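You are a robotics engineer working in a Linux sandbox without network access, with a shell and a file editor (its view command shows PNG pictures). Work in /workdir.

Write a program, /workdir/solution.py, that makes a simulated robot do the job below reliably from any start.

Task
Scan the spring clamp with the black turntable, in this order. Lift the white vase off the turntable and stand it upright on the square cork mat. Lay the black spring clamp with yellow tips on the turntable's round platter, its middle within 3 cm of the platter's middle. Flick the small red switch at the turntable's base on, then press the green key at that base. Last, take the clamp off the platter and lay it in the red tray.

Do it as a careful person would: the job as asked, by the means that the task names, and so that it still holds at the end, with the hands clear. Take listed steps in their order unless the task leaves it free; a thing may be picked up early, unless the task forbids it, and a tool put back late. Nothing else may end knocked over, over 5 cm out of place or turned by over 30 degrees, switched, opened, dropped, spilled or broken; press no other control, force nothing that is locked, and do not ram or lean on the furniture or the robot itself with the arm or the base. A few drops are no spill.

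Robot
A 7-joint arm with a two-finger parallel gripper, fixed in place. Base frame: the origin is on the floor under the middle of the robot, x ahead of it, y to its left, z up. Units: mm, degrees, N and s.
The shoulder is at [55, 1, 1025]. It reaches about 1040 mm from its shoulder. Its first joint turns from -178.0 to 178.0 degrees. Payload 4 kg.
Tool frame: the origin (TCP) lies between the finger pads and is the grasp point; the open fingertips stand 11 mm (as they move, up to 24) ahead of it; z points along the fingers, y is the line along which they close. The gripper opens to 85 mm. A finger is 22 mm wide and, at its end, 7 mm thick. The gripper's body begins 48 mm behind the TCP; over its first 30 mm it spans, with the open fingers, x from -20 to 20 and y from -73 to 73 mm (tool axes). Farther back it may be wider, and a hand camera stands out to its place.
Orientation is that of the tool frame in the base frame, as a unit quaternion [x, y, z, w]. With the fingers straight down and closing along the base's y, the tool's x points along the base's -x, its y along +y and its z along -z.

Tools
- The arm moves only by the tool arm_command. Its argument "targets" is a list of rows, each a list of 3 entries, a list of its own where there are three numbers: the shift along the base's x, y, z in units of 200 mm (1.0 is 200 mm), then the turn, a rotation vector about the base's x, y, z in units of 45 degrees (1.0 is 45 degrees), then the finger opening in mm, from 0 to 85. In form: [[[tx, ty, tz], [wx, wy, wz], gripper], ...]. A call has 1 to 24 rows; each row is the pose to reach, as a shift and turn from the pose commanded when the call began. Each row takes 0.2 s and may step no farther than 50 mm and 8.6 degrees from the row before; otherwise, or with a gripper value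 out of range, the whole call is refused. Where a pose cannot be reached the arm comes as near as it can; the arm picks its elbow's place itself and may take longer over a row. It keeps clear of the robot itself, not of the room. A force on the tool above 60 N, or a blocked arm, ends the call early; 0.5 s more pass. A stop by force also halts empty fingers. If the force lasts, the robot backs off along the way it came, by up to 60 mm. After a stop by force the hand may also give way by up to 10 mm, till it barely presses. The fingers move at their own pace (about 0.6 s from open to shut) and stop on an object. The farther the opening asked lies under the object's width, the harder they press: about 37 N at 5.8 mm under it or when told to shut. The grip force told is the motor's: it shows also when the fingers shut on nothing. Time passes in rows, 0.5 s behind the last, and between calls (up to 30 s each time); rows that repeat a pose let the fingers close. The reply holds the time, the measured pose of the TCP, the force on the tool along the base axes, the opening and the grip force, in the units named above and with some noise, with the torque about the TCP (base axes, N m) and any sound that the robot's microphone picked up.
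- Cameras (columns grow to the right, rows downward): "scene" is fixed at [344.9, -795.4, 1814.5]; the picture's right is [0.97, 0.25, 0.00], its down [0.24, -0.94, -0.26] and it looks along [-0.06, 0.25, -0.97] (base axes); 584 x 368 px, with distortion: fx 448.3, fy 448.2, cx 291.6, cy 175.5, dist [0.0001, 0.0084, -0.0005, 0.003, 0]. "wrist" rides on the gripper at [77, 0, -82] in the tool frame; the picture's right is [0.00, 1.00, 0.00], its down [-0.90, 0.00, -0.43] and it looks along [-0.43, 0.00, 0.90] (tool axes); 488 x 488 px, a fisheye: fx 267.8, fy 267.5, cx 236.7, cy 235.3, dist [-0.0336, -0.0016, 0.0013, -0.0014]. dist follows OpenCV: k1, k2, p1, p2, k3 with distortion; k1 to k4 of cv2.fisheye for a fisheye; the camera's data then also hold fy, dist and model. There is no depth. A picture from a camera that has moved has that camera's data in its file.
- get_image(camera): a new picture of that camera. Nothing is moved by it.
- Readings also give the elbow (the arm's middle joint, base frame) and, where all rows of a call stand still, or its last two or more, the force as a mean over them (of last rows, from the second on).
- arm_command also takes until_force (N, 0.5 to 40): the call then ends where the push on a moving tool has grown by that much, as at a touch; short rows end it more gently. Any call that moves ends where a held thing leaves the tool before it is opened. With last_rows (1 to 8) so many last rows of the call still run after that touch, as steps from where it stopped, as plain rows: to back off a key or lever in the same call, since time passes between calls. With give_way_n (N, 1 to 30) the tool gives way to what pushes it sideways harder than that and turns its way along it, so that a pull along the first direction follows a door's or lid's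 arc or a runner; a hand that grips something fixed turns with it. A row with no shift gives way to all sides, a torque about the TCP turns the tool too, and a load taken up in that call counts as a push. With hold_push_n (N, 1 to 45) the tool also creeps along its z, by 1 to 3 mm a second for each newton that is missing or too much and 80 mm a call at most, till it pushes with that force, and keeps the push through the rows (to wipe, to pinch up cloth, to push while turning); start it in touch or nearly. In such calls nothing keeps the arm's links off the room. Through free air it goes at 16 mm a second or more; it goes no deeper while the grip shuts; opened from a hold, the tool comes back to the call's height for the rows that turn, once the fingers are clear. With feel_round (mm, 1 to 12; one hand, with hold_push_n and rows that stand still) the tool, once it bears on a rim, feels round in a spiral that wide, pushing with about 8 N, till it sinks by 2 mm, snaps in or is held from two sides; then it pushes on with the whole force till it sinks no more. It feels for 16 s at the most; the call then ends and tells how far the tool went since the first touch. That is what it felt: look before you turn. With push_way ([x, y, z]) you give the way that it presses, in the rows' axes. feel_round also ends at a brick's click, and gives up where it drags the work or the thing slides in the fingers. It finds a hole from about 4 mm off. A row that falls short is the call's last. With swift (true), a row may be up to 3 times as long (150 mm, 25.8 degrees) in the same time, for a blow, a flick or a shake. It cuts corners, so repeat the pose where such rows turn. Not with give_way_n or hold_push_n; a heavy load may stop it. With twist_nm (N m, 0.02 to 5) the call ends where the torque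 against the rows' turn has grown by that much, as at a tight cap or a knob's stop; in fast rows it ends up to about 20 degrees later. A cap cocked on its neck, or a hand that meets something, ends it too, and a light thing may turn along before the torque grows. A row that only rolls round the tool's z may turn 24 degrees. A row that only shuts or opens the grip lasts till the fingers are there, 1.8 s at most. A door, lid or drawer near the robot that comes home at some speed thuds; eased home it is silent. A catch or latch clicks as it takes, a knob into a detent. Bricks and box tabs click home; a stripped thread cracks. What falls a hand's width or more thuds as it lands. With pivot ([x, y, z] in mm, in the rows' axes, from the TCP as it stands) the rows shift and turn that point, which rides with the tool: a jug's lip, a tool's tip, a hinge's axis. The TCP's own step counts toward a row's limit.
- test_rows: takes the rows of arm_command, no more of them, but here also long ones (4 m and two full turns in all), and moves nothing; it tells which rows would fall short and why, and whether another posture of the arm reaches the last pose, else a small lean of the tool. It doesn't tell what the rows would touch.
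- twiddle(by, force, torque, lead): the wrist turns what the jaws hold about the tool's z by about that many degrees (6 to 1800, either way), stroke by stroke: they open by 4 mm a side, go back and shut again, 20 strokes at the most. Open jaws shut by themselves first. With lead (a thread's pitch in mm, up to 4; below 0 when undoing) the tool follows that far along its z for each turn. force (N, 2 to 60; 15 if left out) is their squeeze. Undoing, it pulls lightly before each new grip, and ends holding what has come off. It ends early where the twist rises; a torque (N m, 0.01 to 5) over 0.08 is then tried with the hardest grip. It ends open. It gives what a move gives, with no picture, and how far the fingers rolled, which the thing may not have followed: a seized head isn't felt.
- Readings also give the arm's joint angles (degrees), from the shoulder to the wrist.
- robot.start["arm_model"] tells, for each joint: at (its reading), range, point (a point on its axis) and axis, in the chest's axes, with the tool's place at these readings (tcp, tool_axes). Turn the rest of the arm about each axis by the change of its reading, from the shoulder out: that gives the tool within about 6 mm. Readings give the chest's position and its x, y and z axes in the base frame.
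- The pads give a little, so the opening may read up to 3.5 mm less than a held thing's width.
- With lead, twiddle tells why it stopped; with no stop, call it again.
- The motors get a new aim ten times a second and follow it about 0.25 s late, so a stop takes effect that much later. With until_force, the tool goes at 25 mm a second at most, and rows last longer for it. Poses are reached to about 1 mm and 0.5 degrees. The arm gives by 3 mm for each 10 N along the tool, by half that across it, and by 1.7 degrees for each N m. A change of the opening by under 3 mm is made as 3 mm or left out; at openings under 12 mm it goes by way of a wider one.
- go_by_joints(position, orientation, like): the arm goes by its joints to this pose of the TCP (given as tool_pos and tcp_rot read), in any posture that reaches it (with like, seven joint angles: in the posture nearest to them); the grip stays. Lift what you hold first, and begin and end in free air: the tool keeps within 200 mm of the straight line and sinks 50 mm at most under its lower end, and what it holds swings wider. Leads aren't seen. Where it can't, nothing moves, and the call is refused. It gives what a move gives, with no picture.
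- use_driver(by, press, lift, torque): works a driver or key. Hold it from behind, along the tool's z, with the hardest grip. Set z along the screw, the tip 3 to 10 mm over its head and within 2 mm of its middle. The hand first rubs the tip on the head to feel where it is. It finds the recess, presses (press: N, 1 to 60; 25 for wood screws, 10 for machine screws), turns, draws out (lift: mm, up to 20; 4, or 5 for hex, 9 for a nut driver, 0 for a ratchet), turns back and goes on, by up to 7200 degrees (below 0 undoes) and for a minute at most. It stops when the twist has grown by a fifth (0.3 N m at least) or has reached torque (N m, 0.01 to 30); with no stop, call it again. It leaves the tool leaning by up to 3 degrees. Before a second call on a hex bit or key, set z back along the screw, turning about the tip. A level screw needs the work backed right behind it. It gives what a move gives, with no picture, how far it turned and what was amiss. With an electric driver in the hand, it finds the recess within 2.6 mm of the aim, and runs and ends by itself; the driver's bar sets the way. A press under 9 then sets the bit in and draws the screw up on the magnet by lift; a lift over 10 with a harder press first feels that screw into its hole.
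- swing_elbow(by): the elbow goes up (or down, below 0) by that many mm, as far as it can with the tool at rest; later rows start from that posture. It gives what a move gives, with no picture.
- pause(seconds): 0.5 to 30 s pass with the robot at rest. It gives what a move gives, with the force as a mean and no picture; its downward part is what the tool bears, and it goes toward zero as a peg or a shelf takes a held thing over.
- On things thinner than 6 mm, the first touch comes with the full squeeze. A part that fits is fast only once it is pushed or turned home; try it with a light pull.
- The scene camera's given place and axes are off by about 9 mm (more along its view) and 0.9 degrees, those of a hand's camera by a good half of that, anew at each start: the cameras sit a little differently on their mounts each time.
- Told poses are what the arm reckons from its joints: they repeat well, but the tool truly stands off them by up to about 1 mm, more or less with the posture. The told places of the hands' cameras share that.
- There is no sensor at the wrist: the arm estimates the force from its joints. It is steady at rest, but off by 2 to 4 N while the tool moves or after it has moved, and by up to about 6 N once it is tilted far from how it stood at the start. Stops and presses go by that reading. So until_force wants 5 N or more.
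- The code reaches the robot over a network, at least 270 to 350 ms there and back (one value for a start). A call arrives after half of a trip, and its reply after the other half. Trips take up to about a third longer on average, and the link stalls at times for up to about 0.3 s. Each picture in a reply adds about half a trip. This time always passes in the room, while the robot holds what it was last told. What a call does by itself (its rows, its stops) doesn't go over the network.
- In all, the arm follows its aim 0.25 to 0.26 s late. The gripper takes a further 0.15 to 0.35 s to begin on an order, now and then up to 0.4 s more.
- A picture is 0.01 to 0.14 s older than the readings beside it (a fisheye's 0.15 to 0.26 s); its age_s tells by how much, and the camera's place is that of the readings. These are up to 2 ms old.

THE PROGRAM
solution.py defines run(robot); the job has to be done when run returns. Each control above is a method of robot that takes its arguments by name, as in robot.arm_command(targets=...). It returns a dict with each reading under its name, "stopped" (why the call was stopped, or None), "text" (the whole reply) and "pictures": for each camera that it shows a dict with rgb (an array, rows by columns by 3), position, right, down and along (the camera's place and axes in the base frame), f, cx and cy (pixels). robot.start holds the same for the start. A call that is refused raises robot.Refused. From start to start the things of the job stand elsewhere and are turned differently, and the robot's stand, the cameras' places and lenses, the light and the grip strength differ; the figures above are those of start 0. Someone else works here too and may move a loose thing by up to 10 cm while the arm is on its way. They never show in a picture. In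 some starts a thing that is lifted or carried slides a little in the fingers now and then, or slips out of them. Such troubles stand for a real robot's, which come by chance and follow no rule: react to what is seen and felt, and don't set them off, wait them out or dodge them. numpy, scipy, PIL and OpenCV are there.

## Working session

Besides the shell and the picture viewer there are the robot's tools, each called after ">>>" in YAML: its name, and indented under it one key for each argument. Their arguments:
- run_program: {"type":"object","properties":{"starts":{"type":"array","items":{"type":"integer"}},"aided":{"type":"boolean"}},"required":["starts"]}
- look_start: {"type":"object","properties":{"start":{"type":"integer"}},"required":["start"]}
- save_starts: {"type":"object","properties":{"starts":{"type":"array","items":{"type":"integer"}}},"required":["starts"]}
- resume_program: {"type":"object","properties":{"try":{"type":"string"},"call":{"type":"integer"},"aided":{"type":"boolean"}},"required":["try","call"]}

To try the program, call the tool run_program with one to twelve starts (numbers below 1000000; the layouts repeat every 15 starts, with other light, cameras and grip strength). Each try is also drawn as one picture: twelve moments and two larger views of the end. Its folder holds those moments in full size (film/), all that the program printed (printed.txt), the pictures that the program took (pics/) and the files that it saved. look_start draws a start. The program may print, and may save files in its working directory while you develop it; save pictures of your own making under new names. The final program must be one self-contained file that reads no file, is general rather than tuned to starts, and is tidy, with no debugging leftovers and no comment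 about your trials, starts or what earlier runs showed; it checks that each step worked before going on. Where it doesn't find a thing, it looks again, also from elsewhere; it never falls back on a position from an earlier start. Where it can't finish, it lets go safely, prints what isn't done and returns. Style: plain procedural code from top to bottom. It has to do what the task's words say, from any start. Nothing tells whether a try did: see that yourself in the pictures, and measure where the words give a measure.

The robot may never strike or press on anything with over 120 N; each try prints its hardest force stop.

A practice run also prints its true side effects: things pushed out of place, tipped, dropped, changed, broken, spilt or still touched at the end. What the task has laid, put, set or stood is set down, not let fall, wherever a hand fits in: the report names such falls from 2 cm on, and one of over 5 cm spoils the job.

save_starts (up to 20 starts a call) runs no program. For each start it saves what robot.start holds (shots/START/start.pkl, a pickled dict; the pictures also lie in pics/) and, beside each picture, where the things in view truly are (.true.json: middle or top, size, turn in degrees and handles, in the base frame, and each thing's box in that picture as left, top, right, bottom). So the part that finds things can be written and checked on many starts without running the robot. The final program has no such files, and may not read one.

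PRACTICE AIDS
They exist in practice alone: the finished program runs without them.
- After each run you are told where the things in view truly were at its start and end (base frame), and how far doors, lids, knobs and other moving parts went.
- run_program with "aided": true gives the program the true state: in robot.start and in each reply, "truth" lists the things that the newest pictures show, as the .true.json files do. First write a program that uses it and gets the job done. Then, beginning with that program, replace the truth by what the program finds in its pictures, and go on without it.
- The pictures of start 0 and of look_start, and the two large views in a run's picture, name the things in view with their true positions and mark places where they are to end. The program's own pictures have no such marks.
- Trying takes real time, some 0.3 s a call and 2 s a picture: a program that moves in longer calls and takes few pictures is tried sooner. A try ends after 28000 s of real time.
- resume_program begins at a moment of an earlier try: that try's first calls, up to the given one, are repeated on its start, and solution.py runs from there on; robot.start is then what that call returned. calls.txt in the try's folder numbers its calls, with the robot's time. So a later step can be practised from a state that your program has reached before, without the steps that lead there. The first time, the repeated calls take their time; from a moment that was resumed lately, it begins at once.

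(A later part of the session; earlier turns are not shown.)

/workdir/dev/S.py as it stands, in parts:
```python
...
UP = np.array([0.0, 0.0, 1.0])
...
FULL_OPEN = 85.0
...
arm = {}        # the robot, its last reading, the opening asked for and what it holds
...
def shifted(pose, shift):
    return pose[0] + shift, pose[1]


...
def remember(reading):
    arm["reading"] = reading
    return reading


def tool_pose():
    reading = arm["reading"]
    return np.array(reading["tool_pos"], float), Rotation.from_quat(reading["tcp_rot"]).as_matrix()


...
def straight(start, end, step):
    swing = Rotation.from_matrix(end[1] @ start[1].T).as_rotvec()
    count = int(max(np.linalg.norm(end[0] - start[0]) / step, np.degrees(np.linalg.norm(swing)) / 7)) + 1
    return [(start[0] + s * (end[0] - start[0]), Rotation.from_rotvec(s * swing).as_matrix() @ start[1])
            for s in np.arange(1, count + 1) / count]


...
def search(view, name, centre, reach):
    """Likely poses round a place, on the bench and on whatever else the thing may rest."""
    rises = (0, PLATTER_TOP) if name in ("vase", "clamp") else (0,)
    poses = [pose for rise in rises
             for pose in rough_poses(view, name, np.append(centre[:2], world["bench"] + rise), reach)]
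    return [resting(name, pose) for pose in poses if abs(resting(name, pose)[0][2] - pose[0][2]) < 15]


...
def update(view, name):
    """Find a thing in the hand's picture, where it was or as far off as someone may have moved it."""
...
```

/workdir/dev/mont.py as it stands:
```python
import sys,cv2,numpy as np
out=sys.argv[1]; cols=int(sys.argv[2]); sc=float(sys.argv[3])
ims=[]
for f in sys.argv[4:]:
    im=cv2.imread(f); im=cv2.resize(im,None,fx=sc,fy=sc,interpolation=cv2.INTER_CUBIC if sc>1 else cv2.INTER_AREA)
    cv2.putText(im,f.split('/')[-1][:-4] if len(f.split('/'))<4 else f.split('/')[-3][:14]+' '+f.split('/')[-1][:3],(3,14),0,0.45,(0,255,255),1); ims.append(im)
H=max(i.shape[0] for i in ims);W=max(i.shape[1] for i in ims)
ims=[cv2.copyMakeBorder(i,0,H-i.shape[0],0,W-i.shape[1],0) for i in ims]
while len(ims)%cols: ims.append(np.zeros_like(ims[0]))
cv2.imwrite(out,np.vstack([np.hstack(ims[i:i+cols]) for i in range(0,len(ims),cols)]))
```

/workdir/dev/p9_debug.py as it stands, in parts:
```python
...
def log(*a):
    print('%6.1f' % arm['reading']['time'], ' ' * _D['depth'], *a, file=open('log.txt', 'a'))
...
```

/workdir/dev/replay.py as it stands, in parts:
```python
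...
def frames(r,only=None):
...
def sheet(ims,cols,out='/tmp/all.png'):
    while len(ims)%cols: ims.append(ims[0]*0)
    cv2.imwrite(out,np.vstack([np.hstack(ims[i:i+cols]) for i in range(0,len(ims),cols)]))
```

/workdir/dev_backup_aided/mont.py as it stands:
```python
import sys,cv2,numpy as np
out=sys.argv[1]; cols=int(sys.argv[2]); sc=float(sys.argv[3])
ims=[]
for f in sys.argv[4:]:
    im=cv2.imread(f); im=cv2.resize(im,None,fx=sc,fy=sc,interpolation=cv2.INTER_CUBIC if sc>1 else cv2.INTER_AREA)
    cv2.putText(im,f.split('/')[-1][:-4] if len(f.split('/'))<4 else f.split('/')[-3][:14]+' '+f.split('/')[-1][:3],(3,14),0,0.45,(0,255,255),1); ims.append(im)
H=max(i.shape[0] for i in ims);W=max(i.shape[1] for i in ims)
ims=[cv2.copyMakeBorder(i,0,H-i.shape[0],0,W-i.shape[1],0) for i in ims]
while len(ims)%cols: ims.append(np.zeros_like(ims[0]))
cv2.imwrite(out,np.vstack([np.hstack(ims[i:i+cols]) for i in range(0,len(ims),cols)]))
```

```bash
cd /workdir && ls runs/010_start3 runs/010_start3/film; grep -n "" runs/010_start3/log.txt | sed -n '55,200p' | cut -c1-170
```

```text
runs/010_start3:
calls.txt
dump.pkl
film
film.png
log.txt
pics
printed.txt
solution.py

runs/010_start3/film:
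00_0s.png
01_11s.png
02_30s.png
03_43s.png
04_64s.png
05_81s.png
06_99s.png
07_118s.png
08_143s.png
09_162s.png
10_194s.png
11_225s.png
55:  72.1   travel ok [ 318. -513.  860.] [-69  34  -9 105  18  16 -16] elbow z 1374
56:  72.1   pic 15 wrist
57:  72.1   update clamp ok q[1.   0.88] [ 352.3 -579.5  717.4] yaw -91 tilt 0 ERR [ 0.1  2.5 -2.6] 0.6 tt 2
58:  72.1  locate clamp [ 352.3 -579.5  717.4] yaw -91 tilt 0 ERR [ 0.1  2.5 -2.6] 0.6 tt 2
59:  72.1   plan_grasp clamp [ 352. -584.  742.] open 78 tilt 30 twist -27 room 35
60:  77.0   travel ok [ 353. -539.  821.] [-40  44  21  98  14  16 -51] elbow z 1326
61:  77.0   pic 16 wrist
62:  77.0   update clamp ok q[1.   0.85] [ 353.2 -580.4  717.4] yaw -91 tilt 0 ERR [ 1.   1.6 -2.6] 0.7 tt 2
63:  80.6   pic 17 wrist
64:  80.6   update clamp ok q[0.63 0.9 ] [ 353.5 -580.9  717.4] yaw -91 tilt 0 ERR [ 1.3  1.1 -2.6] 0.6 tt 2
65:  84.1   pic 18 wrist
66:  84.1   update clamp ok q[0.28 1.  ] [ 354.5 -581.2  717.4] yaw -91 tilt 0 ERR [ 2.3  0.8 -2.6] 1.3 tt 2
67:  89.2  pick clamp ok w 58.7 f 41.3
68:  93.5  travel ok [ 621. -623.  833.] [-51  66 -11  42  15  42  -8] elbow z 1195
69:  93.5  pic 19 wrist
70:  93.5  update_grip [ 619.4 -618.3  808. ] yaw -50 tilt 0 ERR [ 0.1  2.8 -4. ] 3.9 tt 2 q[0.27 0.5 ] w 58.7
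71:  93.5  update turntable ok q[0.54 0.96] [ 620.8 -617.7  717.4] yaw -91 tilt 0 ERR [ 0.8  2.3 -2.6] 0.6 tt 0
72:  93.5   stop: stopped in row 19: the force on the tool changed by as much as was asked; the commanded po [0.5, -0.7, -0.5] [622.5, -623.1, 809.2] 59.1
73:  98.9  lower_until_touch clamp height -0.2 lean 0 force [ 0.5 -0.7 -0.5]
74: 104.9   travel ok [ 570. -563.  928.] [-53  51 -12  55  13  49  -7] elbow z 1290
75: 104.9   pic 20 wrist
76: 104.9   update clamp ok q[1.   0.87] [ 620.4 -617.2  784.4] yaw -49 tilt 0 ERR [ 0.6  2.4 -2.6] 0.6 tt 2
77: 104.9  locate clamp [ 620.4 -617.2  784.4] yaw -49 tilt 0 ERR [ 0.6  2.4 -2.6] 0.6 tt 2
78: 110.7  travel ok [ 644. -411.  817.] [  4  68  44  70  16  37 -90] elbow z 1176
79: 110.7  pic 21 wrist
80: 110.7  update turntable ok q[0.79 0.77] [ 619.6 -621.4  717.4] yaw -91 tilt 0 ERR [-0.4 -1.4 -2.6] 0.7 tt 0
81: 110.7  update clamp ok q[1.   0.86] [ 620.1 -620.2  784.4] yaw -49 tilt 0 ERR [ 0.3 -0.7 -2.6] 1.1 tt 2
82: 110.7  switch_is_on False
83: 115.0  travel ok [ 709. -444.  795.] [ -8  77  26  44  37  54 -10] elbow z 1117
84: 120.5  move [ 709.6 -501.1  766.1] [0.2 1.4 0.7]
85: 122.3  move [ 708.7 -500.3  769.1] [-1.3  0.  -4.9]
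86: 124.0  move [ 708.6 -499.4  770.5] [ 1.5  0.9 -9.4]
87: 125.5  move [ 708.6 -499.3  770.7] [  2.    0.5 -10.5]
88: 126.9  move [ 707.8 -498.2  771.3] [  1.6   0.3 -11.3]
89: 128.4  move [ 707.6 -497.9  771.5] [  1.8   0.5 -11.3]
90: 129.8  move [ 706.8 -497.3  772. ] [  3.5   0.6 -12. ]
91: 129.8   heard click
92: 138.9  travel ok [ 642. -415.  818.] [  3  68  43  70  16  38 -90] elbow z 1179
93: 138.9  pic 22 wrist
94: 138.9  update turntable ok q[0.79 0.74] [ 619.7 -620.6  717.4] yaw -91 tilt 0 ERR [-0.3 -0.6 -2.6] 0.6 tt 0
95: 138.9  update clamp ok q[1.   0.87] [ 620.1 -619.4  784.4] yaw -49 tilt 0 ERR [ 0.3  0.2 -2.6] 1.0 tt 2
96: 138.9  switch_is_on False
97: 143.2  travel ok [ 709. -444.  795.] [ -8  76  25  46  38  53 -11] elbow z 1121
98: 148.7  move [ 709.4 -502.5  763.7] [0.9 1.9 2.2]
99: 150.6  move [ 708.7 -501.3  768. ] [-1.3 -1.8 -1.8]
100: 152.2  move [ 709.2 -500.6  769.4] [-0.2  0.2 -8.6]
101: 153.7  move [ 708.4 -499.8  770. ] [  0.8  -0.1 -10.1]
102: 155.2  move [ 708.2 -499.3  770.6] [  1.4  -0.7 -10.1]
103: 156.6  move [ 707.8 -498.8  771. ] [  0.7   1.8 -10.6]
104: 156.6   heard click
105: 165.7  travel ok [ 642. -414.  817.] [  3  68  43  70  17  38 -91] elbow z 1178
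106: 165.7  pic 23 wrist
107: 165.7  update turntable ok q[0.79 0.69] [ 619.5 -621.7  717.4] yaw -91 tilt 0 ERR [-0.5 -1.7 -2.6] 0.5 tt 0
108: 165.7  update clamp ok q[1.   0.86] [ 619.8 -620.7  784.4] yaw -49 tilt 0 ERR [-0.  -1.2 -2.6] 1.1 tt 2
109: 165.7  switch_is_on False
110: 170.2  travel ok [ 709. -448.  795.] [ -9  77  25  44  38  54 -10] elbow z 1119
111: 175.7  move [ 709.7 -503.2  765.8] [-1.7  5.5  1.5]
112: 177.5  move [ 709.4 -503.   767. ] [ 1.1  1.8 -3.9]
113: 179.2  move [ 708.4 -501.9  768.4] [ 3.3  0.2 -8.7]
114: 180.7  move [ 708.1 -501.4  768.8] [  3.9  -0.6 -10. ]
115: 182.1  move [ 707.3 -500.7  769.7] [  2.3  -0.5 -11.3]
116: 183.7  move [ 706.8 -500.2  769.9] [  1.9  -1.1 -10.1]
117: 183.7   heard click
118: 194.3  travel ok [ 641. -415.  819.] [  2  68  43  70  17  38 -91] elbow z 1180
119: 194.3  pic 24 wrist
120: 194.3  update turntable ok q[0.79 0.74] [ 619.5 -621.   717.4] yaw -91 tilt 0 ERR [-0.5 -1.  -2.6] 0.6 tt 0
121: 194.3  update clamp ok q[1.   0.86] [ 619.8 -619.7  784.4] yaw -49 tilt 0 ERR [ 0.  -0.1 -2.6] 1.0 tt 2
122: 194.3  switch_is_on False
123: 198.7  travel ok [ 710. -444.  794.] [ -8  76  24  45  38  53 -10] elbow z 1121
124: 204.3  move [ 708.3 -502.3  766.4] [0.3 2.3 1.2]
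125: 206.1  move [ 707.8 -500.9  768.3] [-1.   1.2 -4.7]
126: 207.8  move [ 707.7 -499.8  769.8] [ 0.7  0.3 -9.7]
127: 209.2  move [ 707.7 -499.6  770. ] [  1.5   0.2 -10.7]
128: 210.7  move [ 707.  -498.8  770.6] [  2.3  -0.8 -10.4]
129: 212.2  move [ 706.9 -498.8  770.8] [  2.9  -0.3 -10.7]
130: 212.2   heard click
131: 221.4  travel ok [ 641. -415.  817.] [  2  68  42  69  18  38 -91] elbow z 1179
132: 221.4  pic 25 wrist
133: 221.4  update turntable ok q[0.78 0.73] [ 619.4 -621.2  717.4] yaw -91 tilt 0 ERR [ 0.4 -1.2 -2.6] 0.6 tt 0
134: 221.4  switch_is_on False
135: 224.3  travel ok [ 642. -415. 1038.] [  0  50  41  58  18  58 -74] elbow z 1289
136: 224.3  END cpu 14
```

```bash
cd /workdir && ls runs/010_start8 runs/010_start8/film; grep -n "" runs/010_start8/log.txt | sed -n '28,75p' | cut -c1-170; cat runs/010_start8/calls.txt | sed -n '15,45p' | cut -c1-200
```

```text
runs/010_start8:
calls.txt
dump.pkl
film
film.png
log.txt
pics
printed.txt
solution.py

runs/010_start8/film:
00_0s.png
01_3s.png
02_12s.png
03_27s.png
04_41s.png
05_52s.png
06_59s.png
07_68s.png
08_88s.png
09_97s.png
10_99s.png
11_107s.png
28:  32.7   update mat ok q[1.   0.97] [634.9 165.3 719.9] yaw 46 tilt 0 ERR [ 0.9  0.3 -0.1] 0.3 tt 0
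29:  32.7  locate mat [634.9 165.3 719.9] yaw 46 tilt 0 ERR [ 0.9  0.3 -0.1] 0.3 tt 0
30:  37.2   travel ok [503. 528. 968.] [  22   54  -66   70 -117  -62  144] elbow z 1278
31:  37.2   pic 9 wrist
32:  37.2   update vase ok q[1. 1.] [558.4 577.6 786.9] yaw -30 tilt 0 ERR [ 0.4  0.6 -0.1] 0.0 tt 0
33:  37.2  locate vase [558.4 577.6 786.9] yaw -30 tilt 0 ERR [ 0.4  0.6 -0.1] 0.0 tt 0
34:  37.2   plan_grasp vase [555. 573. 856.] open 85.0 tilt 35 twist 0 room 136
35:  42.1   travel ok [520. 535. 930.] [  19   54  -60   82 -105  -45  130] elbow z 1279
36:  42.1   pic 10 wrist
37:  42.1   update vase ok q[1. 1.] [558.2 577.5 786.9] yaw -33 tilt 0 ERR [ 0.2  0.5 -0.1] 0.0 tt 0
38:  45.7   pic 11 wrist
39:  45.7   update vase ok q[1.   0.98] [558.5 577.5 786.9] yaw -69 tilt 0 ERR [ 0.5  0.5 -0.1] 0.0 tt 0
40:  49.2   pic 12 wrist
41:  49.2   update vase ok q[1.   0.99] [557.8 576.7 786.9] yaw -68 tilt 0 ERR [-0.2 -0.3 -0.1] 0.0 tt 0
42:  52.3    stop: stopped in row 5: the held thing left the tool; the commanded pose is now the measured one [-0.6, -0.5, 2.7] [554.4, 573.3, 880.9] 46.4
43:  61.6   let_down LETDOWN vase
44:  61.6  pick vase FAILED w 85.2 f 0.1
45:  63.1   travel ok [508. 519. 967.] [  21   53  -66   71 -118  -62  144] elbow z 1281
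46:  63.1   pic 13 wrist
47:  63.1   update vase ok q[1.   0.71] [504.2 507.6 786.9] yaw 0 tilt 0 ERR [ 7.2 12.6 19.9] 0.0 tt 102
48:  66.3   travel ok [398. 501. 944.] [  57   40  -28   89 -112  -64   68] elbow z 1349
49:  66.3   pic 14 wrist
50:  66.3   update vase NOTFOUND q[1.   0.23] [504.2 507.6 786.9] yaw 0 tilt 0 ERR [ 7.2 12.6 19.9] 0.0 tt 102
51:  66.3   pic 15 scene
52:  66.3   spot vase ok [498.8 520.7 786.9] yaw -13 tilt 0 ERR [ 1.8 25.7 19.9] 0.0 tt 102
53:  70.7   travel ok [447. 458. 997.] [  15   38  -60   88 -130  -52  143] elbow z 1360
54:  70.7   pic 16 wrist
55:  70.7   update vase ok q[1.   0.63] [505.3 509.6 786.9] yaw 8 tilt 0 ERR [ 8.3 14.6 19.9] 0.0 tt 102
56:  70.7    SHORT oached as far as the arm can: row 6 (row 6: joint 7 at its end (1 is at the shoulder); short by 11.0 mm and 5.0 degrees) [  -3.   85. -120.   88.  -94.
57:  74.0    POSTURE swing_elbow [  -3.   85. -120.   88.  -94.  -86.  175.]
58:  78.2    POSTURE go_by_joints [ 20.  30.  -3.  81. -43.  62.  90.]
59:  89.3   travel ok [513. 391. 970.] [ 19  35  -5  88 -46  53  98] elbow z 1372
60:  89.3   pic 17 wrist
61:  89.3   update vase NOTFOUND q[1.   0.37] [505.3 509.6 786.9] yaw 8 tilt 0 ERR [ 8.3 14.6 19.9] 0.0 tt 102
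62:  89.3   pic 18 scene
63:  89.3   spot vase ok [500.  522.5 786.9] yaw -16 tilt 0 ERR [ 3.  27.5 19.9] 0.0 tt 102
64:  93.5   travel ok [ 444.  456. 1027.] [ 80  28  48  87 -32  51  24] elbow z 1394
65:  93.5   pic 19 wrist
66:  93.5   update vase ok q[1.  0.7] [505.7 510.3 786.9] yaw -32 tilt 0 ERR [ 8.7 15.3 19.9] 0.0 tt 102
67:  97.4   travel ok [375. 502. 998.] [113  45  66  88  -9  46 -55] elbow z 1317
68:  97.4   pic 20 wrist
69:  97.4   update vase NOTFOUND q[1.   0.38] [505.7 510.3 786.9] yaw -32 tilt 0 ERR [ 8.7 15.3 19.9] 0.0 tt 102
70:  97.4   pic 21 scene
71:  97.4   spot vase ok [499.9 522.3 786.9] yaw -15 tilt 0 ERR [ 2.9 27.3 19.9] 0.0 tt 102
72: 101.5   travel ok [ 440.  453. 1055.] [ 72  23  34  84 -19  52  15] elbow z 1410
73: 101.5   pic 22 wrist
74: 101.5   update vase ok q[1.   0.72] [506.6 510.4 786.9] yaw 8 tilt 0 ERR [ 9.6 15.4 19.9] 0.0 tt 102
75: 104.8   travel ok [ 516.  366. 1025.] [  9  31 -16  84 -36  58  89] elbow z 1385
15 32.7 s arm_command
16 33.0 s get_image
17 37.2 s arm_command
18 37.6 s get_image
19 40.6 s arm_command
20 42.1 s arm_command
21 42.5 s get_image
22 45.7 s arm_command
23 46.1 s get_image
24 49.2 s arm_command
25 49.6 s get_image
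26 52.3 s arm_command
27 54.4 s arm_command
28 56.3 s arm_command
29 59.2 s arm_command
30 61.6 s arm_command
31 63.1 s arm_command
32 63.4 s get_image
33 66.3 s arm_command
34 66.7 s get_image
35 67.7 s get_image
36 70.7 s arm_command
37 71.0 s get_image
38 74.0 s arm_command
39 75.1 s swing_elbow
40 77.0 s arm_command
41 78.2 s arm_command
42 87.9 s go_by_joints
43 89.3 s arm_command
44 89.6 s get_image
45 90.7 s get_image
```

```bash
cd /workdir && for s in 0 1 14 10; do echo == $s; grep -n -A14 "switch_is_on False" runs/010_start$s/log.txt | head -16 | cut -c1-150; done; cat runs/010_start3/printed.txt | head; sed -n '60,80p' runs/010_start3/calls.txt
```

```text
== 0
81: 109.4  switch_is_on False
82- 114.3  travel ok [ 610. -491.  797.] [ -7  69  34  71  40  33 -17] elbow z 1173
83- 119.8  move [ 608.4 -550.3  766.4] [ 0.9 -3.2  1.7]
84- 121.7  move [ 608.2 -548.8  769.5] [ 2.  -1.6 -4.1]
85- 123.3  move [ 608.3 -547.1  773.3] [ 0.3  2.8 -5.4]
86- 124.8  move [ 608.3 -546.1  777.4] [ 0.4  2.1 -4.5]
87- 124.8   heard click
88- 127.0  move [ 608.8 -547.1  781.2] [ 0.1 -1.7  0.7]
89- 136.8  travel ok [ 542. -464.  820.] [  3  66  52  88   6  20 -78] elbow z 1195
90- 136.8  pic 22 wrist
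91- 136.8  update turntable ok q[0.85 0.78] [ 518.1 -669.9  719.2] yaw -90 tilt 0 ERR [-1.9  0.1 -0.8] 0.3 tt 0
92- 136.8  update clamp ok q[1.  0.8] [ 519.8 -671.6  786.2] yaw -59 tilt 0 ERR [-0.7 -2.  -0.8] 0.8 tt 2
93- 136.8  switch_is_on True
94- 142.0   travel ok [ 432. -475.  779.] [  0  66  53 108   5  -3 -77] elbow z 1189
95- 142.0   pic 23 wrist
== 1
94: 127.1  switch_is_on False
95- 131.6  travel ok [342. 656. 797.] [ 96  73  22  54  40  61 -21] elbow z 1147
96- 137.1  move [399.6 657.4 767.3] [-0.7  5.2  5.2]
97- 139.0  move [398.9 656.5 770.6] [-0.6  3.6 -2. ]
98- 140.7  move [397.  656.5 774.2] [-2.6  2.5 -4.9]
99- 142.2  move [395.9 656.5 777.4] [-2.8  1.8 -5.5]
100- 143.7  move [395.6 656.8 781. ] [-4.   0.7 -3.7]
101- 143.7   heard click
102- 145.2  move [397.9 656.9 785.8] [0.5 2.  2.6]
103- 154.2  travel ok [314. 589. 820.] [ 108   65   40   75   20   47 -103] elbow z 1199
104- 154.2  pic 24 wrist
105- 154.2  update turntable ok q[0.79 0.9 ] [521.7 568.9 719.6] yaw -0 tilt 0 ERR [ 1.7 -1.1 -0.4] 0.0 tt 0
106- 154.2  update clamp ok q[1.   0.86] [521.3 569.  786.6] yaw 49 tilt 0 ERR [ 0.6 -1.  -0.4] 0.7 tt 2
107- 154.2  switch_is_on True
108- 159.1   travel ok [327. 483. 779.] [ 109   61   36   99   40   31 -125] elbow z 1224
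== 14
82: 107.4  switch_is_on False
83- 111.5  travel ok [ 607. -393.  799.] [12 73 54 81  9 29 -2] elbow z 1145
84- 116.9  move [ 606.8 -450.3  767.1] [-3.3 -1.4  3.4]
85- 118.7  move [ 607.2 -449.   771.1] [-3.3 -0.3 -2.5]
86- 120.3  move [ 607.3 -446.9  775.9] [-4.5  3.2 -2.3]
87- 121.7  move [ 607.4 -446.3  779.3] [-4.9  4.4 -1.6]
88- 121.7   heard click
89- 123.3  move [ 607.7 -448.4  783. ] [-2.7 -1.   2.5]
90- 132.2  travel ok [ 540. -365.  821.] [ 22  72  67  98 -29  23 -56] elbow z 1152
91- 132.2  pic 22 wrist
92- 132.2  update turntable ok q[0.79 0.78] [ 519.4 -571.7  720.4] yaw -90 tilt 0 ERR [-0.6 -1.7  0.4] 0.1 tt 0
93- 132.2  update clamp ok q[1.   0.85] [ 519.6 -571.9  787.4] yaw -50 tilt 0 ERR [-0.7 -0.8  0.4] 0.5 tt 2
94- 132.2  switch_is_on True
95- 137.3   travel ok [ 434. -378.  781.] [ 16  67  55 117 -30  -1 -50] elbow z 1187
96- 137.3   pic 23 wrist
== 10
141: 166.0  switch_is_on False
142- 170.2  travel ok [635.  83. 798.] [ 54  60  32 101  63  32 -50] elbow z 1235
143- 175.7  move [675.8  40.1 767.5] [2.3 1.7 2.5]
144- 177.5  move [674.7  41.8 771.1] [ 0.   1.9 -4.6]
145- 179.1  move [674.5  41.9 775. ] [ 0.   2.2 -7. ]
146- 180.5  move [674.7  44.3 778.2] [-1.1  4.3 -4.3]
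147- 181.9  move [674.1  44.5 781.5] [-0.3  5.  -4.3]
148- 181.9   heard click
149- 183.3  move [674.7  41.8 786.6] [1.5 1.8 3.3]
150- 192.3  travel ok [568.  52. 821.] [  68   59   53  116   36   12 -116] elbow z 1239
151- 192.3  pic 32 wrist
152- 192.3  update turntable ok q[0.81 0.89] [ 700.8 -106.6  720.1] yaw -45 tilt 0 ERR [-0.2 -0.6  0.1] 0.4 tt 0
153- 192.3  update clamp ok q[1.   0.89] [ 700.5 -105.5  787.1] yaw -11 tilt 0 ERR [-0.8 -0.   0.1] 0.9 tt 2
154- 192.3  switch_is_on True
155- 197.4   travel ok [504. -28. 780.] [  70   72   63  133   35  -15 -120] elbow z 1148
Stopped: the switch does not stay on.  Not done: flicking the switch on; pressing the key; laying the clamp in the tray; checking that the vase still stands on the mat.
60 124.0 s arm_command
61 125.5 s arm_command
62 126.9 s arm_command
63 128.4 s arm_command
64 129.8 s arm_command
65 131.7 s arm_command
66 133.4 s arm_command
67 135.2 s arm_command
68 138.9 s arm_command
69 139.3 s get_image
70 143.2 s arm_command
71 146.2 s arm_command
72 148.7 s arm_command
73 150.6 s arm_command
74 152.2 s arm_command
75 153.7 s arm_command
76 155.2 s arm_command
77 156.6 s arm_command
78 158.5 s arm_command
79 160.1 s arm_command
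80 162.0 s arm_command
```

```bash
cd /workdir && cat > /tmp/a.py <<'E'
import sys; sys.path.insert(0,'/workdir/dev')
from replay import *
ims=[]
for i,d,v in frames('runs/010_start3',[21,22,25]):
    im=cv2.cvtColor(d['raw'],cv2.COLOR_RGB2BGR); ims.append(cv2.resize(im,None,fx=1.2,fy=1.2))
    print([ (t['name'],{k:t[k] for k in t if k not in('name','box')}) for t in d['truth'] if 'scanner' in t['name'] or 'switch' in t['name']])
sheet(ims,3)
E
python /tmp/a.py
```

```text
[('scanner platter', {'top': [620.0, -620.0, 787.0], 'size': [140.0, 140.0], 'yaw': -179.0}), ('scanner turntable power switch', {'centre': [708.0, -488.0, 742.0], 'handles': [[708.0, -480.0, 738.0]], 'moves': 'turns', 'axis': [1.0, 0.0, 0.0], 'pivot': [708.0, -500.0, 747.0], 'now': -0.0, 'shut_open': [0.0, 50.0]}), ('scanner turntable scan key', {'centre': [535.0, -494.0, 748.0], 'handles': [[535.0, -490.0, 748.0]], 'moves': 'slides', 'axis': [0.0, -1.0, 0.0], 'now': -0.0, 'shut_open': [0.0, 4.0]}), ('scanner turntable platter', {'centre': [620.0, -620.0, 782.0], 'moves': 'turns', 'axis': [0.0, 0.0, 1.0], 'pivot': [620.0, -620.0, 780.0], 'now': 1.2, 'shut_open': [0.0, 360.0]}), ('scanner turntable', {'centre': [620.0, -620.0, 747.0], 'size': [220.0, 240.0, 55.0], 'yaw': 180.0, 'tilt': 0, 'foot_top_z': [720.0, 775.0]}), ('scanner turntable cord', {'centre': [623.0, -825.0, 730.0], 'corners': [[620.0, -900.0, 743.0], [620.0, -900.0, 743.0], [620.0, -744.0, 740.0], [620.0, -744.0, 740.0]], 'top_z': 749.0})]
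[('scanner platter', {'top': [620.0, -620.0, 787.0], 'size': [140.0, 140.0], 'yaw': -179.0}), ('scanner turntable power switch', {'centre': [707.0, -487.0, 742.0], 'handles': [[707.0, -480.0, 738.0]], 'moves': 'turns', 'axis': [1.0, 0.0, 0.0], 'pivot': [707.0, -500.0, 747.0], 'now': 0.0, 'shut_open': [0.0, 50.0]}), ('scanner turntable scan key', {'centre': [534.0, -494.0, 748.0], 'handles': [[534.0, -490.0, 748.0]], 'moves': 'slides', 'axis': [0.0, -1.0, 0.0], 'now': -0.0, 'shut_open': [0.0, 4.0]}), ('scanner turntable platter', {'centre': [620.0, -620.0, 782.0], 'moves': 'turns', 'axis': [0.0, 0.0, 1.0], 'pivot': [620.0, -620.0, 780.0], 'now': 1.2, 'shut_open': [0.0, 360.0]}), ('scanner turntable', {'centre': [620.0, -620.0, 747.0], 'size': [220.0, 240.0, 55.0], 'yaw': -180.0, 'tilt': 0, 'foot_top_z': [720.0, 775.0]}), ('scanner turntable cord', {'centre': [623.0, -825.0, 730.0], 'corners': [[620.0, -900.0, 743.0], [620.0, -900.0, 743.0], [620.0, -744.0, 740.0], [620.0, -744.0, 740.0]], 'top_z': 749.0})]
[('scanner platter', {'top': [619.0, -620.0, 787.0], 'size': [140.0, 140.0], 'yaw': -179.0}), ('scanner turntable power switch', {'centre': [707.0, -487.0, 742.0], 'handles': [[707.0, -480.0, 738.0]], 'moves': 'turns', 'axis': [1.0, 0.0, 0.0], 'pivot': [707.0, -500.0, 747.0], 'now': 0.0, 'shut_open': [0.0, 50.0]}), ('scanner turntable scan key', {'centre': [534.0, -494.0, 748.0], 'handles': [[534.0, -490.0, 748.0]], 'moves': 'slides', 'axis': [0.0, -1.0, 0.0], 'now': -0.0, 'shut_open': [0.0, 4.0]}), ('scanner turntable platter', {'centre': [619.0, -620.0, 782.0], 'moves': 'turns', 'axis': [0.0, 0.0, 1.0], 'pivot': [619.0, -620.0, 780.0], 'now': 1.2, 'shut_open': [0.0, 360.0]}), ('scanner turntable', {'centre': [619.0, -620.0, 747.0], 'size': [220.0, 240.0, 55.0], 'yaw':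 -180.0, 'tilt': 0, 'foot_top_z': [720.0, 775.0]}), ('scanner turntable cord', {'centre': [623.0, -825.0, 730.0], 'corners': [[620.0, -900.0, 743.0], [620.0, -900.0, 743.0], [620.0, -744.0, 740.0], [620.0, -744.0, 740.0]], 'top_z': 749.0})]
```

View /tmp/all.png

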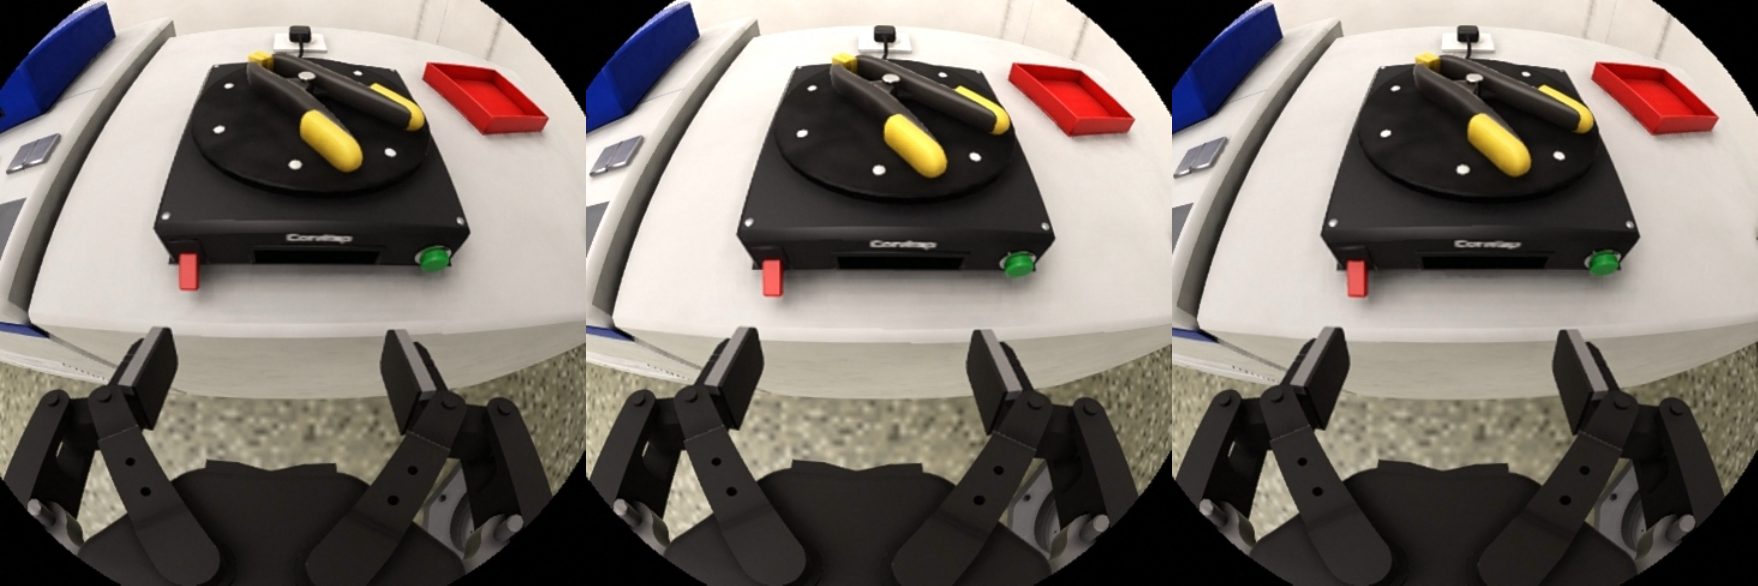

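```bash
cd /workdir && python dev/mont.py /tmp/all.png 2 1.4 runs/010_start3/film/07_118s.png runs/010_start3/film/08_143s.png runs/010_start3/film/10_194s.png runs/010_start3/film/09_162s.png; sed -n '55,68p' runs/010_start3/calls.txt; ls runs/010_start3/pics | tail -5
```

```text
55 111.1 s get_image
56 115.0 s arm_command
57 118.0 s arm_command
58 120.5 s arm_command
59 122.3 s arm_command
60 124.0 s arm_command
61 125.5 s arm_command
62 126.9 s arm_command
63 128.4 s arm_command
64 129.8 s arm_command
65 131.7 s arm_command
66 133.4 s arm_command
67 135.2 s arm_command
68 138.9 s arm_command
105_wrist.png
121_wrist.json
121_wrist.png
136_wrist.json
136_wrist.png
```

View /tmp/all.png

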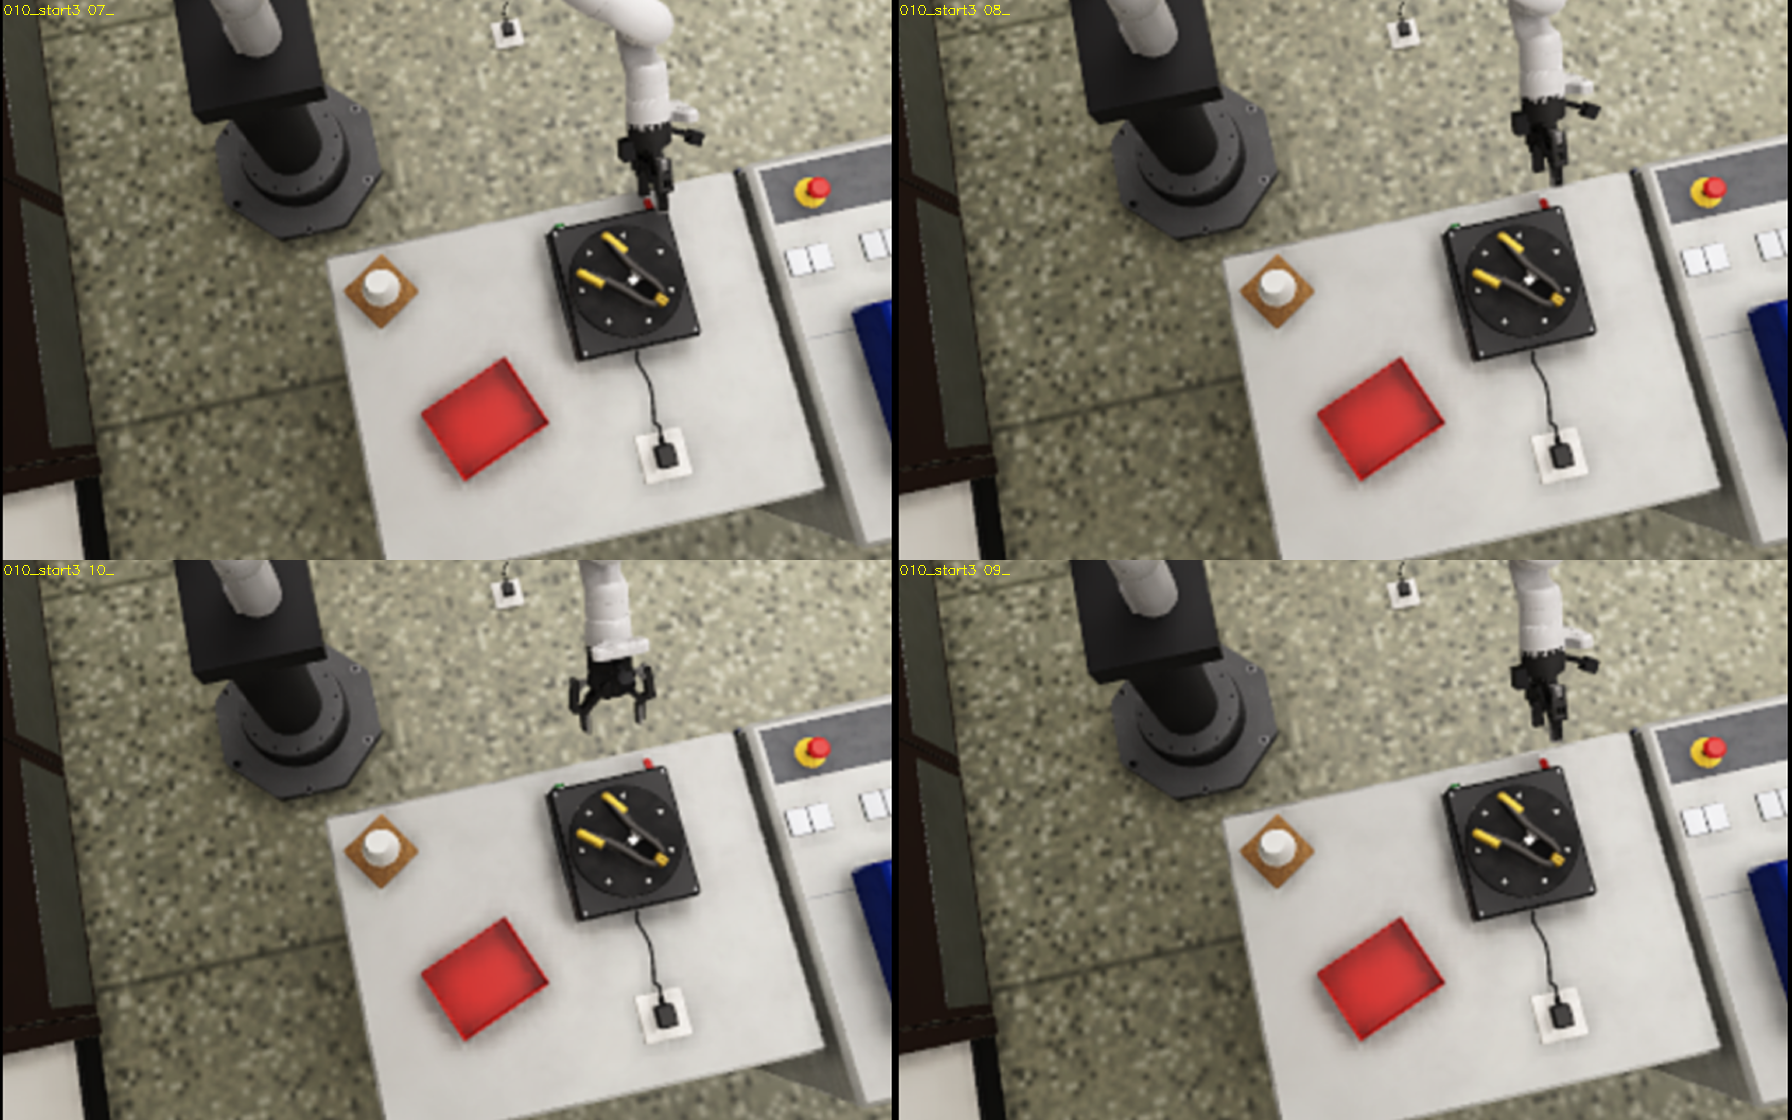

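```bash
cd /workdir && cp solution.py dev/solution_010.py && cat dev/S.py > solution.py && cat >> solution.py <<'E'


def run(robot):
    arm.update(robot=robot, reading=robot.start, opening=FULL_OPEN, held=None, clicks=0)
    arm["shoulder"] = np.array([55., 1, 1025])
    arm["aim"] = tool_pose()
    under = tool_pose()
    def show(tag):
        r = arm["reading"]
        rot = Rotation.from_matrix(tool_pose()[1] @ under[1].T).as_rotvec(degrees=True).round(1)
        p = robot.get_image(camera="scene")
        T = {t["name"]: t for t in p["truth"]}
        tt = T.get("scanner turntable", {}); sw = T.get("scanner turntable power switch", {})
        print(tag, (tool_pose()[0] - under[0]).round(1), rot, r.get("mean force", r["wrist_force"]), r["ft_torque"], r["width"], r.get("heard"), "| sw", sw.get("now"), sw.get("pivot"), "tt", tt.get("centre"), tt.get("tilt"), tt.get("foot_top_z"))
    show("start")
    inward = np.array([0, -1., 0])
    for lift in (4, 8, 12, 16, 20, 24, 28, 32):
        goal = shifted(under, lift * UP - 0.2 * min(lift, 14) * inward)
        path = straight(arm["aim"], goal, 2) + [goal] * 3
        base = arm["aim"]
        rows = [[((position - base[0]) / 200).tolist(), [0, 0, 0], 85.0] for position, rotation in path]
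        remember(robot.arm_command(targets=rows))
        arm["aim"] = goal
        show(lift)
        if lift == 20: print(arm["reading"]["text"])
E
```

```text
(no output)
```

>>> resume_program:
  try: "010_start3"
  call: 58
  aided: true

```text
start 3: the program ran to its end; ended at 142 s after 17 calls; force stops 0; side effects: turntable switch is still touched; picture: runs/011_start3/film.png
truly, at the start (base frame, mm): plaster vase model middle [611.0, -593.0, 837.0], turned -157.0 degrees; cork box liner middle [193.0, -538.0, 725.0], turned -57.0 degrees; spring clamp middle [374.0, -582.0, 732.0], turned -90.0 degrees; scanner platter top [620.0, -620.0, 787.0], turned 180.0 degrees; scanner turntable power switch middle [708.0, -488.0, 742.0], turned to -0.0 degrees (shut 0.0, open 50.0); scanner turntable scan key middle [535.0, -494.0, 748.0], slid to -0.0 (shut 0.0, open 4.0); reject tray middle [327.0, -800.0, 737.0], turned 21.0 degrees
truly, at the end (base frame, mm): plaster vase model middle [195.0, -537.0, 780.0], turned -149.0 degrees; cork box liner middle [193.0, -538.0, 725.0], turned -57.0 degrees; spring clamp middle [637.0, -606.0, 799.0], turned -48.0 degrees; scanner platter top [621.0, -621.0, 787.0], turned -179.0 degrees; scanner turntable power switch middle [710.0, -489.0, 753.0], turned to 50.0 degrees (shut 0.0, open 50.0); reject tray middle [327.0, -800.0, 737.0], turned 21.0 degrees; scanner turntable platter middle [621.0, -621.0, 782.0], turned to 1.2 degrees (shut 0.0, open 360.0); scanner turntable middle [621.0, -621.0, 748.0], turned 179.0 degrees; laser welder emergency stop middle [1000.0, -530.0, 774.0], slid to 0.0 (shut 0.0, open 8.0); tacked steel coupon middle [959.0, -650.0, 754.0], turned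 180.0 degrees; scanner turntable cord middle [623.0, -826.0, 730.0]; tacked steel coupon middle [1099.0, -650.0, 754.0], turned 180.0 degrees; scanner turntable plug middle [620.0, -930.0, 732.0], turned 180.0 degrees
truly, parts that move: scanner turntable power switch turns from 0 (shut) to 50 (open) degrees: -0 at the start, -0 to 50 on the way, 50 at the end; scanner turntable scan key slides from 0 (shut) to 4 (open) mm: -0 at the start, -0 to -0 on the way, -0 at the end; scanner turntable platter turns from 0 (shut) to 360 (open) degrees: 0 at the start, -0.7 to 1.2 on the way, 1.2 at the end; laser welder emergency stop slides from 0 (shut) to 8 (open) mm: 0 at the start, 0 to 0 on the way, 0 at the end
start [0. 0. 0.] [0. 0. 0.] [0.2, 1.4, 0.7] [0.16, -0.03, 0.17] 85.5 None | sw -0.0 [708.0, -500.0, 747.0] tt [620.0, -620.0, 747.0] 0 [720.0, 775.0]
4 [-0.9  0.   2.3] [-0.3  0.  -0. ] [0.07, -0.34, -2.73] [-0.13, -0.02, 0.2] 85.1 None | sw 0.0 [708.0, -500.0, 747.0] tt [620.0, -620.0, 747.0] 0 [720.0, 775.0]
8 [-1.2  1.5  4.1] [-0.4  0.1 -0.1] [-0.43, -0.36, -8.03] [-0.04, -0.05, 0.25] 85.1 None | sw 1.7 [708.0, -500.0, 748.0] tt [620.0, -620.0, 747.0] 0 [720.0, 775.0]
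12 [-1.3  2.1  4.9] [-0.4  0.3 -0. ] [1.97, 0.48, -10.39] [-0.06, -0.05, 0.15] 85.1 None | sw 2.8 [708.0, -500.0, 748.0] tt [620.0, -620.0, 748.0] 0 [720.0, 775.0]
16 [-1.6  2.8  5.8] [-0.4  0.4 -0.1] [1.32, 0.92, -10.04] [-0.1, -0.14, 0.22] 85.1 None | sw 4.0 [708.0, -500.0, 748.0] tt [620.0, -620.0, 748.0] 0 [720.0, 775.0]
20 [-2.7  4.   6.6] [-0.2  0.6 -0.1] [2.77, 1.11, -10.57] [-0.01, -0.13, 0.09] 85.1 None | sw 5.5 [708.0, -500.0, 748.0] tt [620.0, -620.0, 748.0] 0 [720.0, 775.0]
time: 133.4
tool_pos: [707.2, -497.1, 772.6]
tcp_rot: [0.887, -0.004, -0.006, 0.461]
wrist_force: [2.5, 1.3, -10.3]
mean force: [2.77, 1.11, -10.57]
ft_torque: [-0.01, -0.13, 0.09]
width: 85.1
finger_force: 0.2
joint angles: [-13.9, 81.4, 25.0, 36.9, 36.2, 52.9, -5.9]
elbow: [463.0, -105.9, 1085.2]
joints allow a turn about the tool's z of: [190.0, -180.0]
chest position: [0.3, -0.1, 1024.7]
chest axes: [[1.0, 0.0, -0.0003], [0.0, 1.0, 0.0001], [0.0003, -0.0001, 1.0]]
24 [-2.2  5.4 11.7] [0.1 0.6 0.1] [1.57, 3.31, -10.55] [0.08, -0.03, 0.0] 85.5 None | sw 18.8 [708.0, -501.0, 748.0] tt [620.0, -621.0, 747.0] 0 [720.0, 775.0]
28 [-1.1  1.5 25.4] [-0.4  0.2  0. ] [-2.66, -1.47, -6.92] [0.11, -0.14, 0.42] 85.1 click | sw 50.0 [710.0, -502.0, 747.0] tt [621.0, -621.0, 747.0] 0 [720.0, 775.0]
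32 [-0.9  2.2 26.1] [-0.4  0.1 -0.1] [-0.36, -1.36, -10.19] [0.08, -0.28, 0.37] 85.1 None | sw 50.0 [710.0, -502.0, 748.0] tt [621.0, -621.0, 748.0] 0 [720.0, 775.0]
```

```bash
cd /workdir && for s in runs/010_start* runs/009*; do echo -n "$s: "; python - $s <<'E'
import sys,re,numpy as np
L=open(sys.argv[1]+'/log.txt').read().split('\n')
i=[k for k,l in enumerate(L) if 'switch_is_on True' in l]
if not i: print(); sys.exit()
out=[];p0=None
for l in L[i[0]:]:
    if 'push_key' in l: break
    m=re.search(r'move \[(.*?)\] \[(.*?)\]',l)
    if m:
        p=np.array(m[1].split(),float);f=np.array(m[2].split(),float)
        if p0 is None: p0=p
        out.append('%.1f/%.0f'%(np.linalg.norm((p-p0)[:2]),np.linalg.norm(f[:2])))
    if 'heard' in l: out.append('CLICK')
j=[k for k,l in enumerate(L) if 'switch_is_on False' in l][0]
o2=[];p0=None
for l in L[j:i[0]]:
    m=re.search(r'move \[(.*?)\] \[(.*?)\]',l)
    if m:
        p=np.array(m[1].split(),float);f=np.array(m[2].split(),float)
        if p0 is None: p0=p
        o2.append('%.0f/%.0f'%(p[2]-p0[2],f[2]))
    if 'heard' in l: o2.append('CLICK')
print(' '.join(out),'   || sw',' '.join(o2))
E
done
```

```text
runs/010_start0: 0.0/3 1.5/2 2.4/2 CLICK 3.5/2 4.7/4 4.8/6    || sw 0/2 3/-4 7/-5 11/-4 CLICK 15/1
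runs/010_start1: 0.0/4 CLICK 1.4/3 2.4/5 2.8/6 2.9/8 3.0/11    || sw 0/5 3/-2 7/-5 10/-6 14/-4 CLICK 18/3
runs/010_start10: 0.0/5 1.8/6 CLICK 2.6/6 3.7/7 4.0/10    || sw 0/2 4/-5 8/-7 11/-4 14/-4 CLICK 19/3
runs/010_start11: 0.0/3 1.4/3 2.6/3 4.3/2 CLICK 5.7/2 6.5/1 6.6/2 6.8/6 6.8/8    || sw 0/4 4/-0 6/-4 10/-3 13/-3 CLICK 18/1
runs/010_start12: 0.0/1 1.0/2 CLICK 2.7/3 3.4/4 3.7/6 3.8/9 4.0/13    || sw 0/3 4/-2 8/-2 12/-1 CLICK 16/1
runs/010_start13: 0.0/4 1.5/5 CLICK 2.7/5 3.6/7 3.6/8 3.8/12    || sw 0/-1 4/-9 8/-9 12/-8 CLICK 16/-1
runs/010_start14: 0.0/1 CLICK 1.3/2 2.6/3 2.6/4 2.8/8    || sw 0/3 4/-2 9/-2 12/-2 CLICK 16/2
runs/010_start3: 
runs/010_start5: 0.0/2 CLICK 1.4/2 2.4/4 2.7/6 2.8/9    || sw 0/1 4/-6 8/-6 11/-5 CLICK 17/1
runs/010_start6: 0.0/3 1.3/4 CLICK 2.3/4 3.3/4 3.4/7 3.5/10    || sw 0/1 4/-2 8/-5 11/-2 14/-4 CLICK 18/1
runs/010_start7: CLICK 0.0/1 1.2/2 1.3/3 1.4/7 1.5/9    || sw 0/3 3/-4 6/-5 10/-6 CLICK 15/1
runs/010_start8: 
runs/009_start4: 0.0/5 1.3/4 2.2/5 3.5/6 CLICK 4.6/6 5.3/7 5.4/10 5.5/11    || sw 0/-0 5/-4 8/-4 12/-4 CLICK 16/0
runs/009_start9: 0.0/1 1.1/2 2.3/2 CLICK 3.5/2 4.2/5 4.4/8 4.5/9    || sw 0/-1 4/-4 8/-4 12/-4 CLICK 16/-1
```

```bash
cd /workdir && python dev/mont.py /tmp/all.png 3 1.1 runs/010_start8/film/04_41s.png runs/010_start8/film/05_52s.png runs/010_start8/film/06_59s.png runs/010_start8/film/07_68s.png runs/010_start8/film/11_107s.png runs/010_start8/film/00_0s.png; cat > /tmp/a.py <<'E'
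import sys; sys.path.insert(0,'/workdir/dev')
from replay import *
ims=[]
for i,d,v in frames('runs/010_start8',[10,12,13,14]):
    im=cv2.cvtColor(d['raw'],cv2.COLOR_RGB2BGR); ims.append(im)
    print([ (t['name'],{k:t[k] for k in t if k not in('name','box')}) for t in d['truth'] if 'vase' in t['name'] or t['name']=='scanner turntable'])
sheet(ims,4,'/tmp/b.png')
E
python /tmp/a.py
```

```text
[('plaster vase model', {'centre': [558.0, 577.0, 837.0], 'size': [68.0, 68.0, 100.0], 'yaw': -32.0, 'tilt': 0, 'foot_top_z': [787.0, 887.0]}), ('scanner turntable', {'centre': [520.0, 570.0, 747.0], 'size': [220.0, 240.0, 55.0], 'yaw': -90.0, 'tilt': 0, 'foot_top_z': [720.0, 775.0]})]
[('plaster vase model', {'centre': [558.0, 577.0, 837.0], 'size': [68.0, 68.0, 100.0], 'yaw': -32.0, 'tilt': 0, 'foot_top_z': [787.0, 887.0]}), ('scanner turntable', {'centre': [520.0, 570.0, 747.0], 'size': [220.0, 240.0, 55.0], 'yaw': -90.0, 'tilt': 0, 'foot_top_z': [720.0, 775.0]})]
[('plaster vase model', {'centre': [497.0, 495.0, 816.0], 'size': [68.0, 68.0, 100.0], 'yaw': -33.0, 'tilt': 102, 'foot_top_z': [767.0, 865.0]}), ('scanner turntable', {'centre': [520.0, 570.0, 747.0], 'size': [220.0, 240.0, 55.0], 'yaw': -90.0, 'tilt': 0, 'foot_top_z': [720.0, 775.0]})]
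[('plaster vase model', {'centre': [497.0, 495.0, 816.0], 'size': [68.0, 68.0, 100.0], 'yaw': -33.0, 'tilt': 102, 'foot_top_z': [767.0, 865.0]}), ('scanner turntable', {'centre': [520.0, 570.0, 747.0], 'size': [220.0, 240.0, 55.0], 'yaw': -90.0, 'tilt': 0, 'foot_top_z': [720.0, 775.0]})]
```

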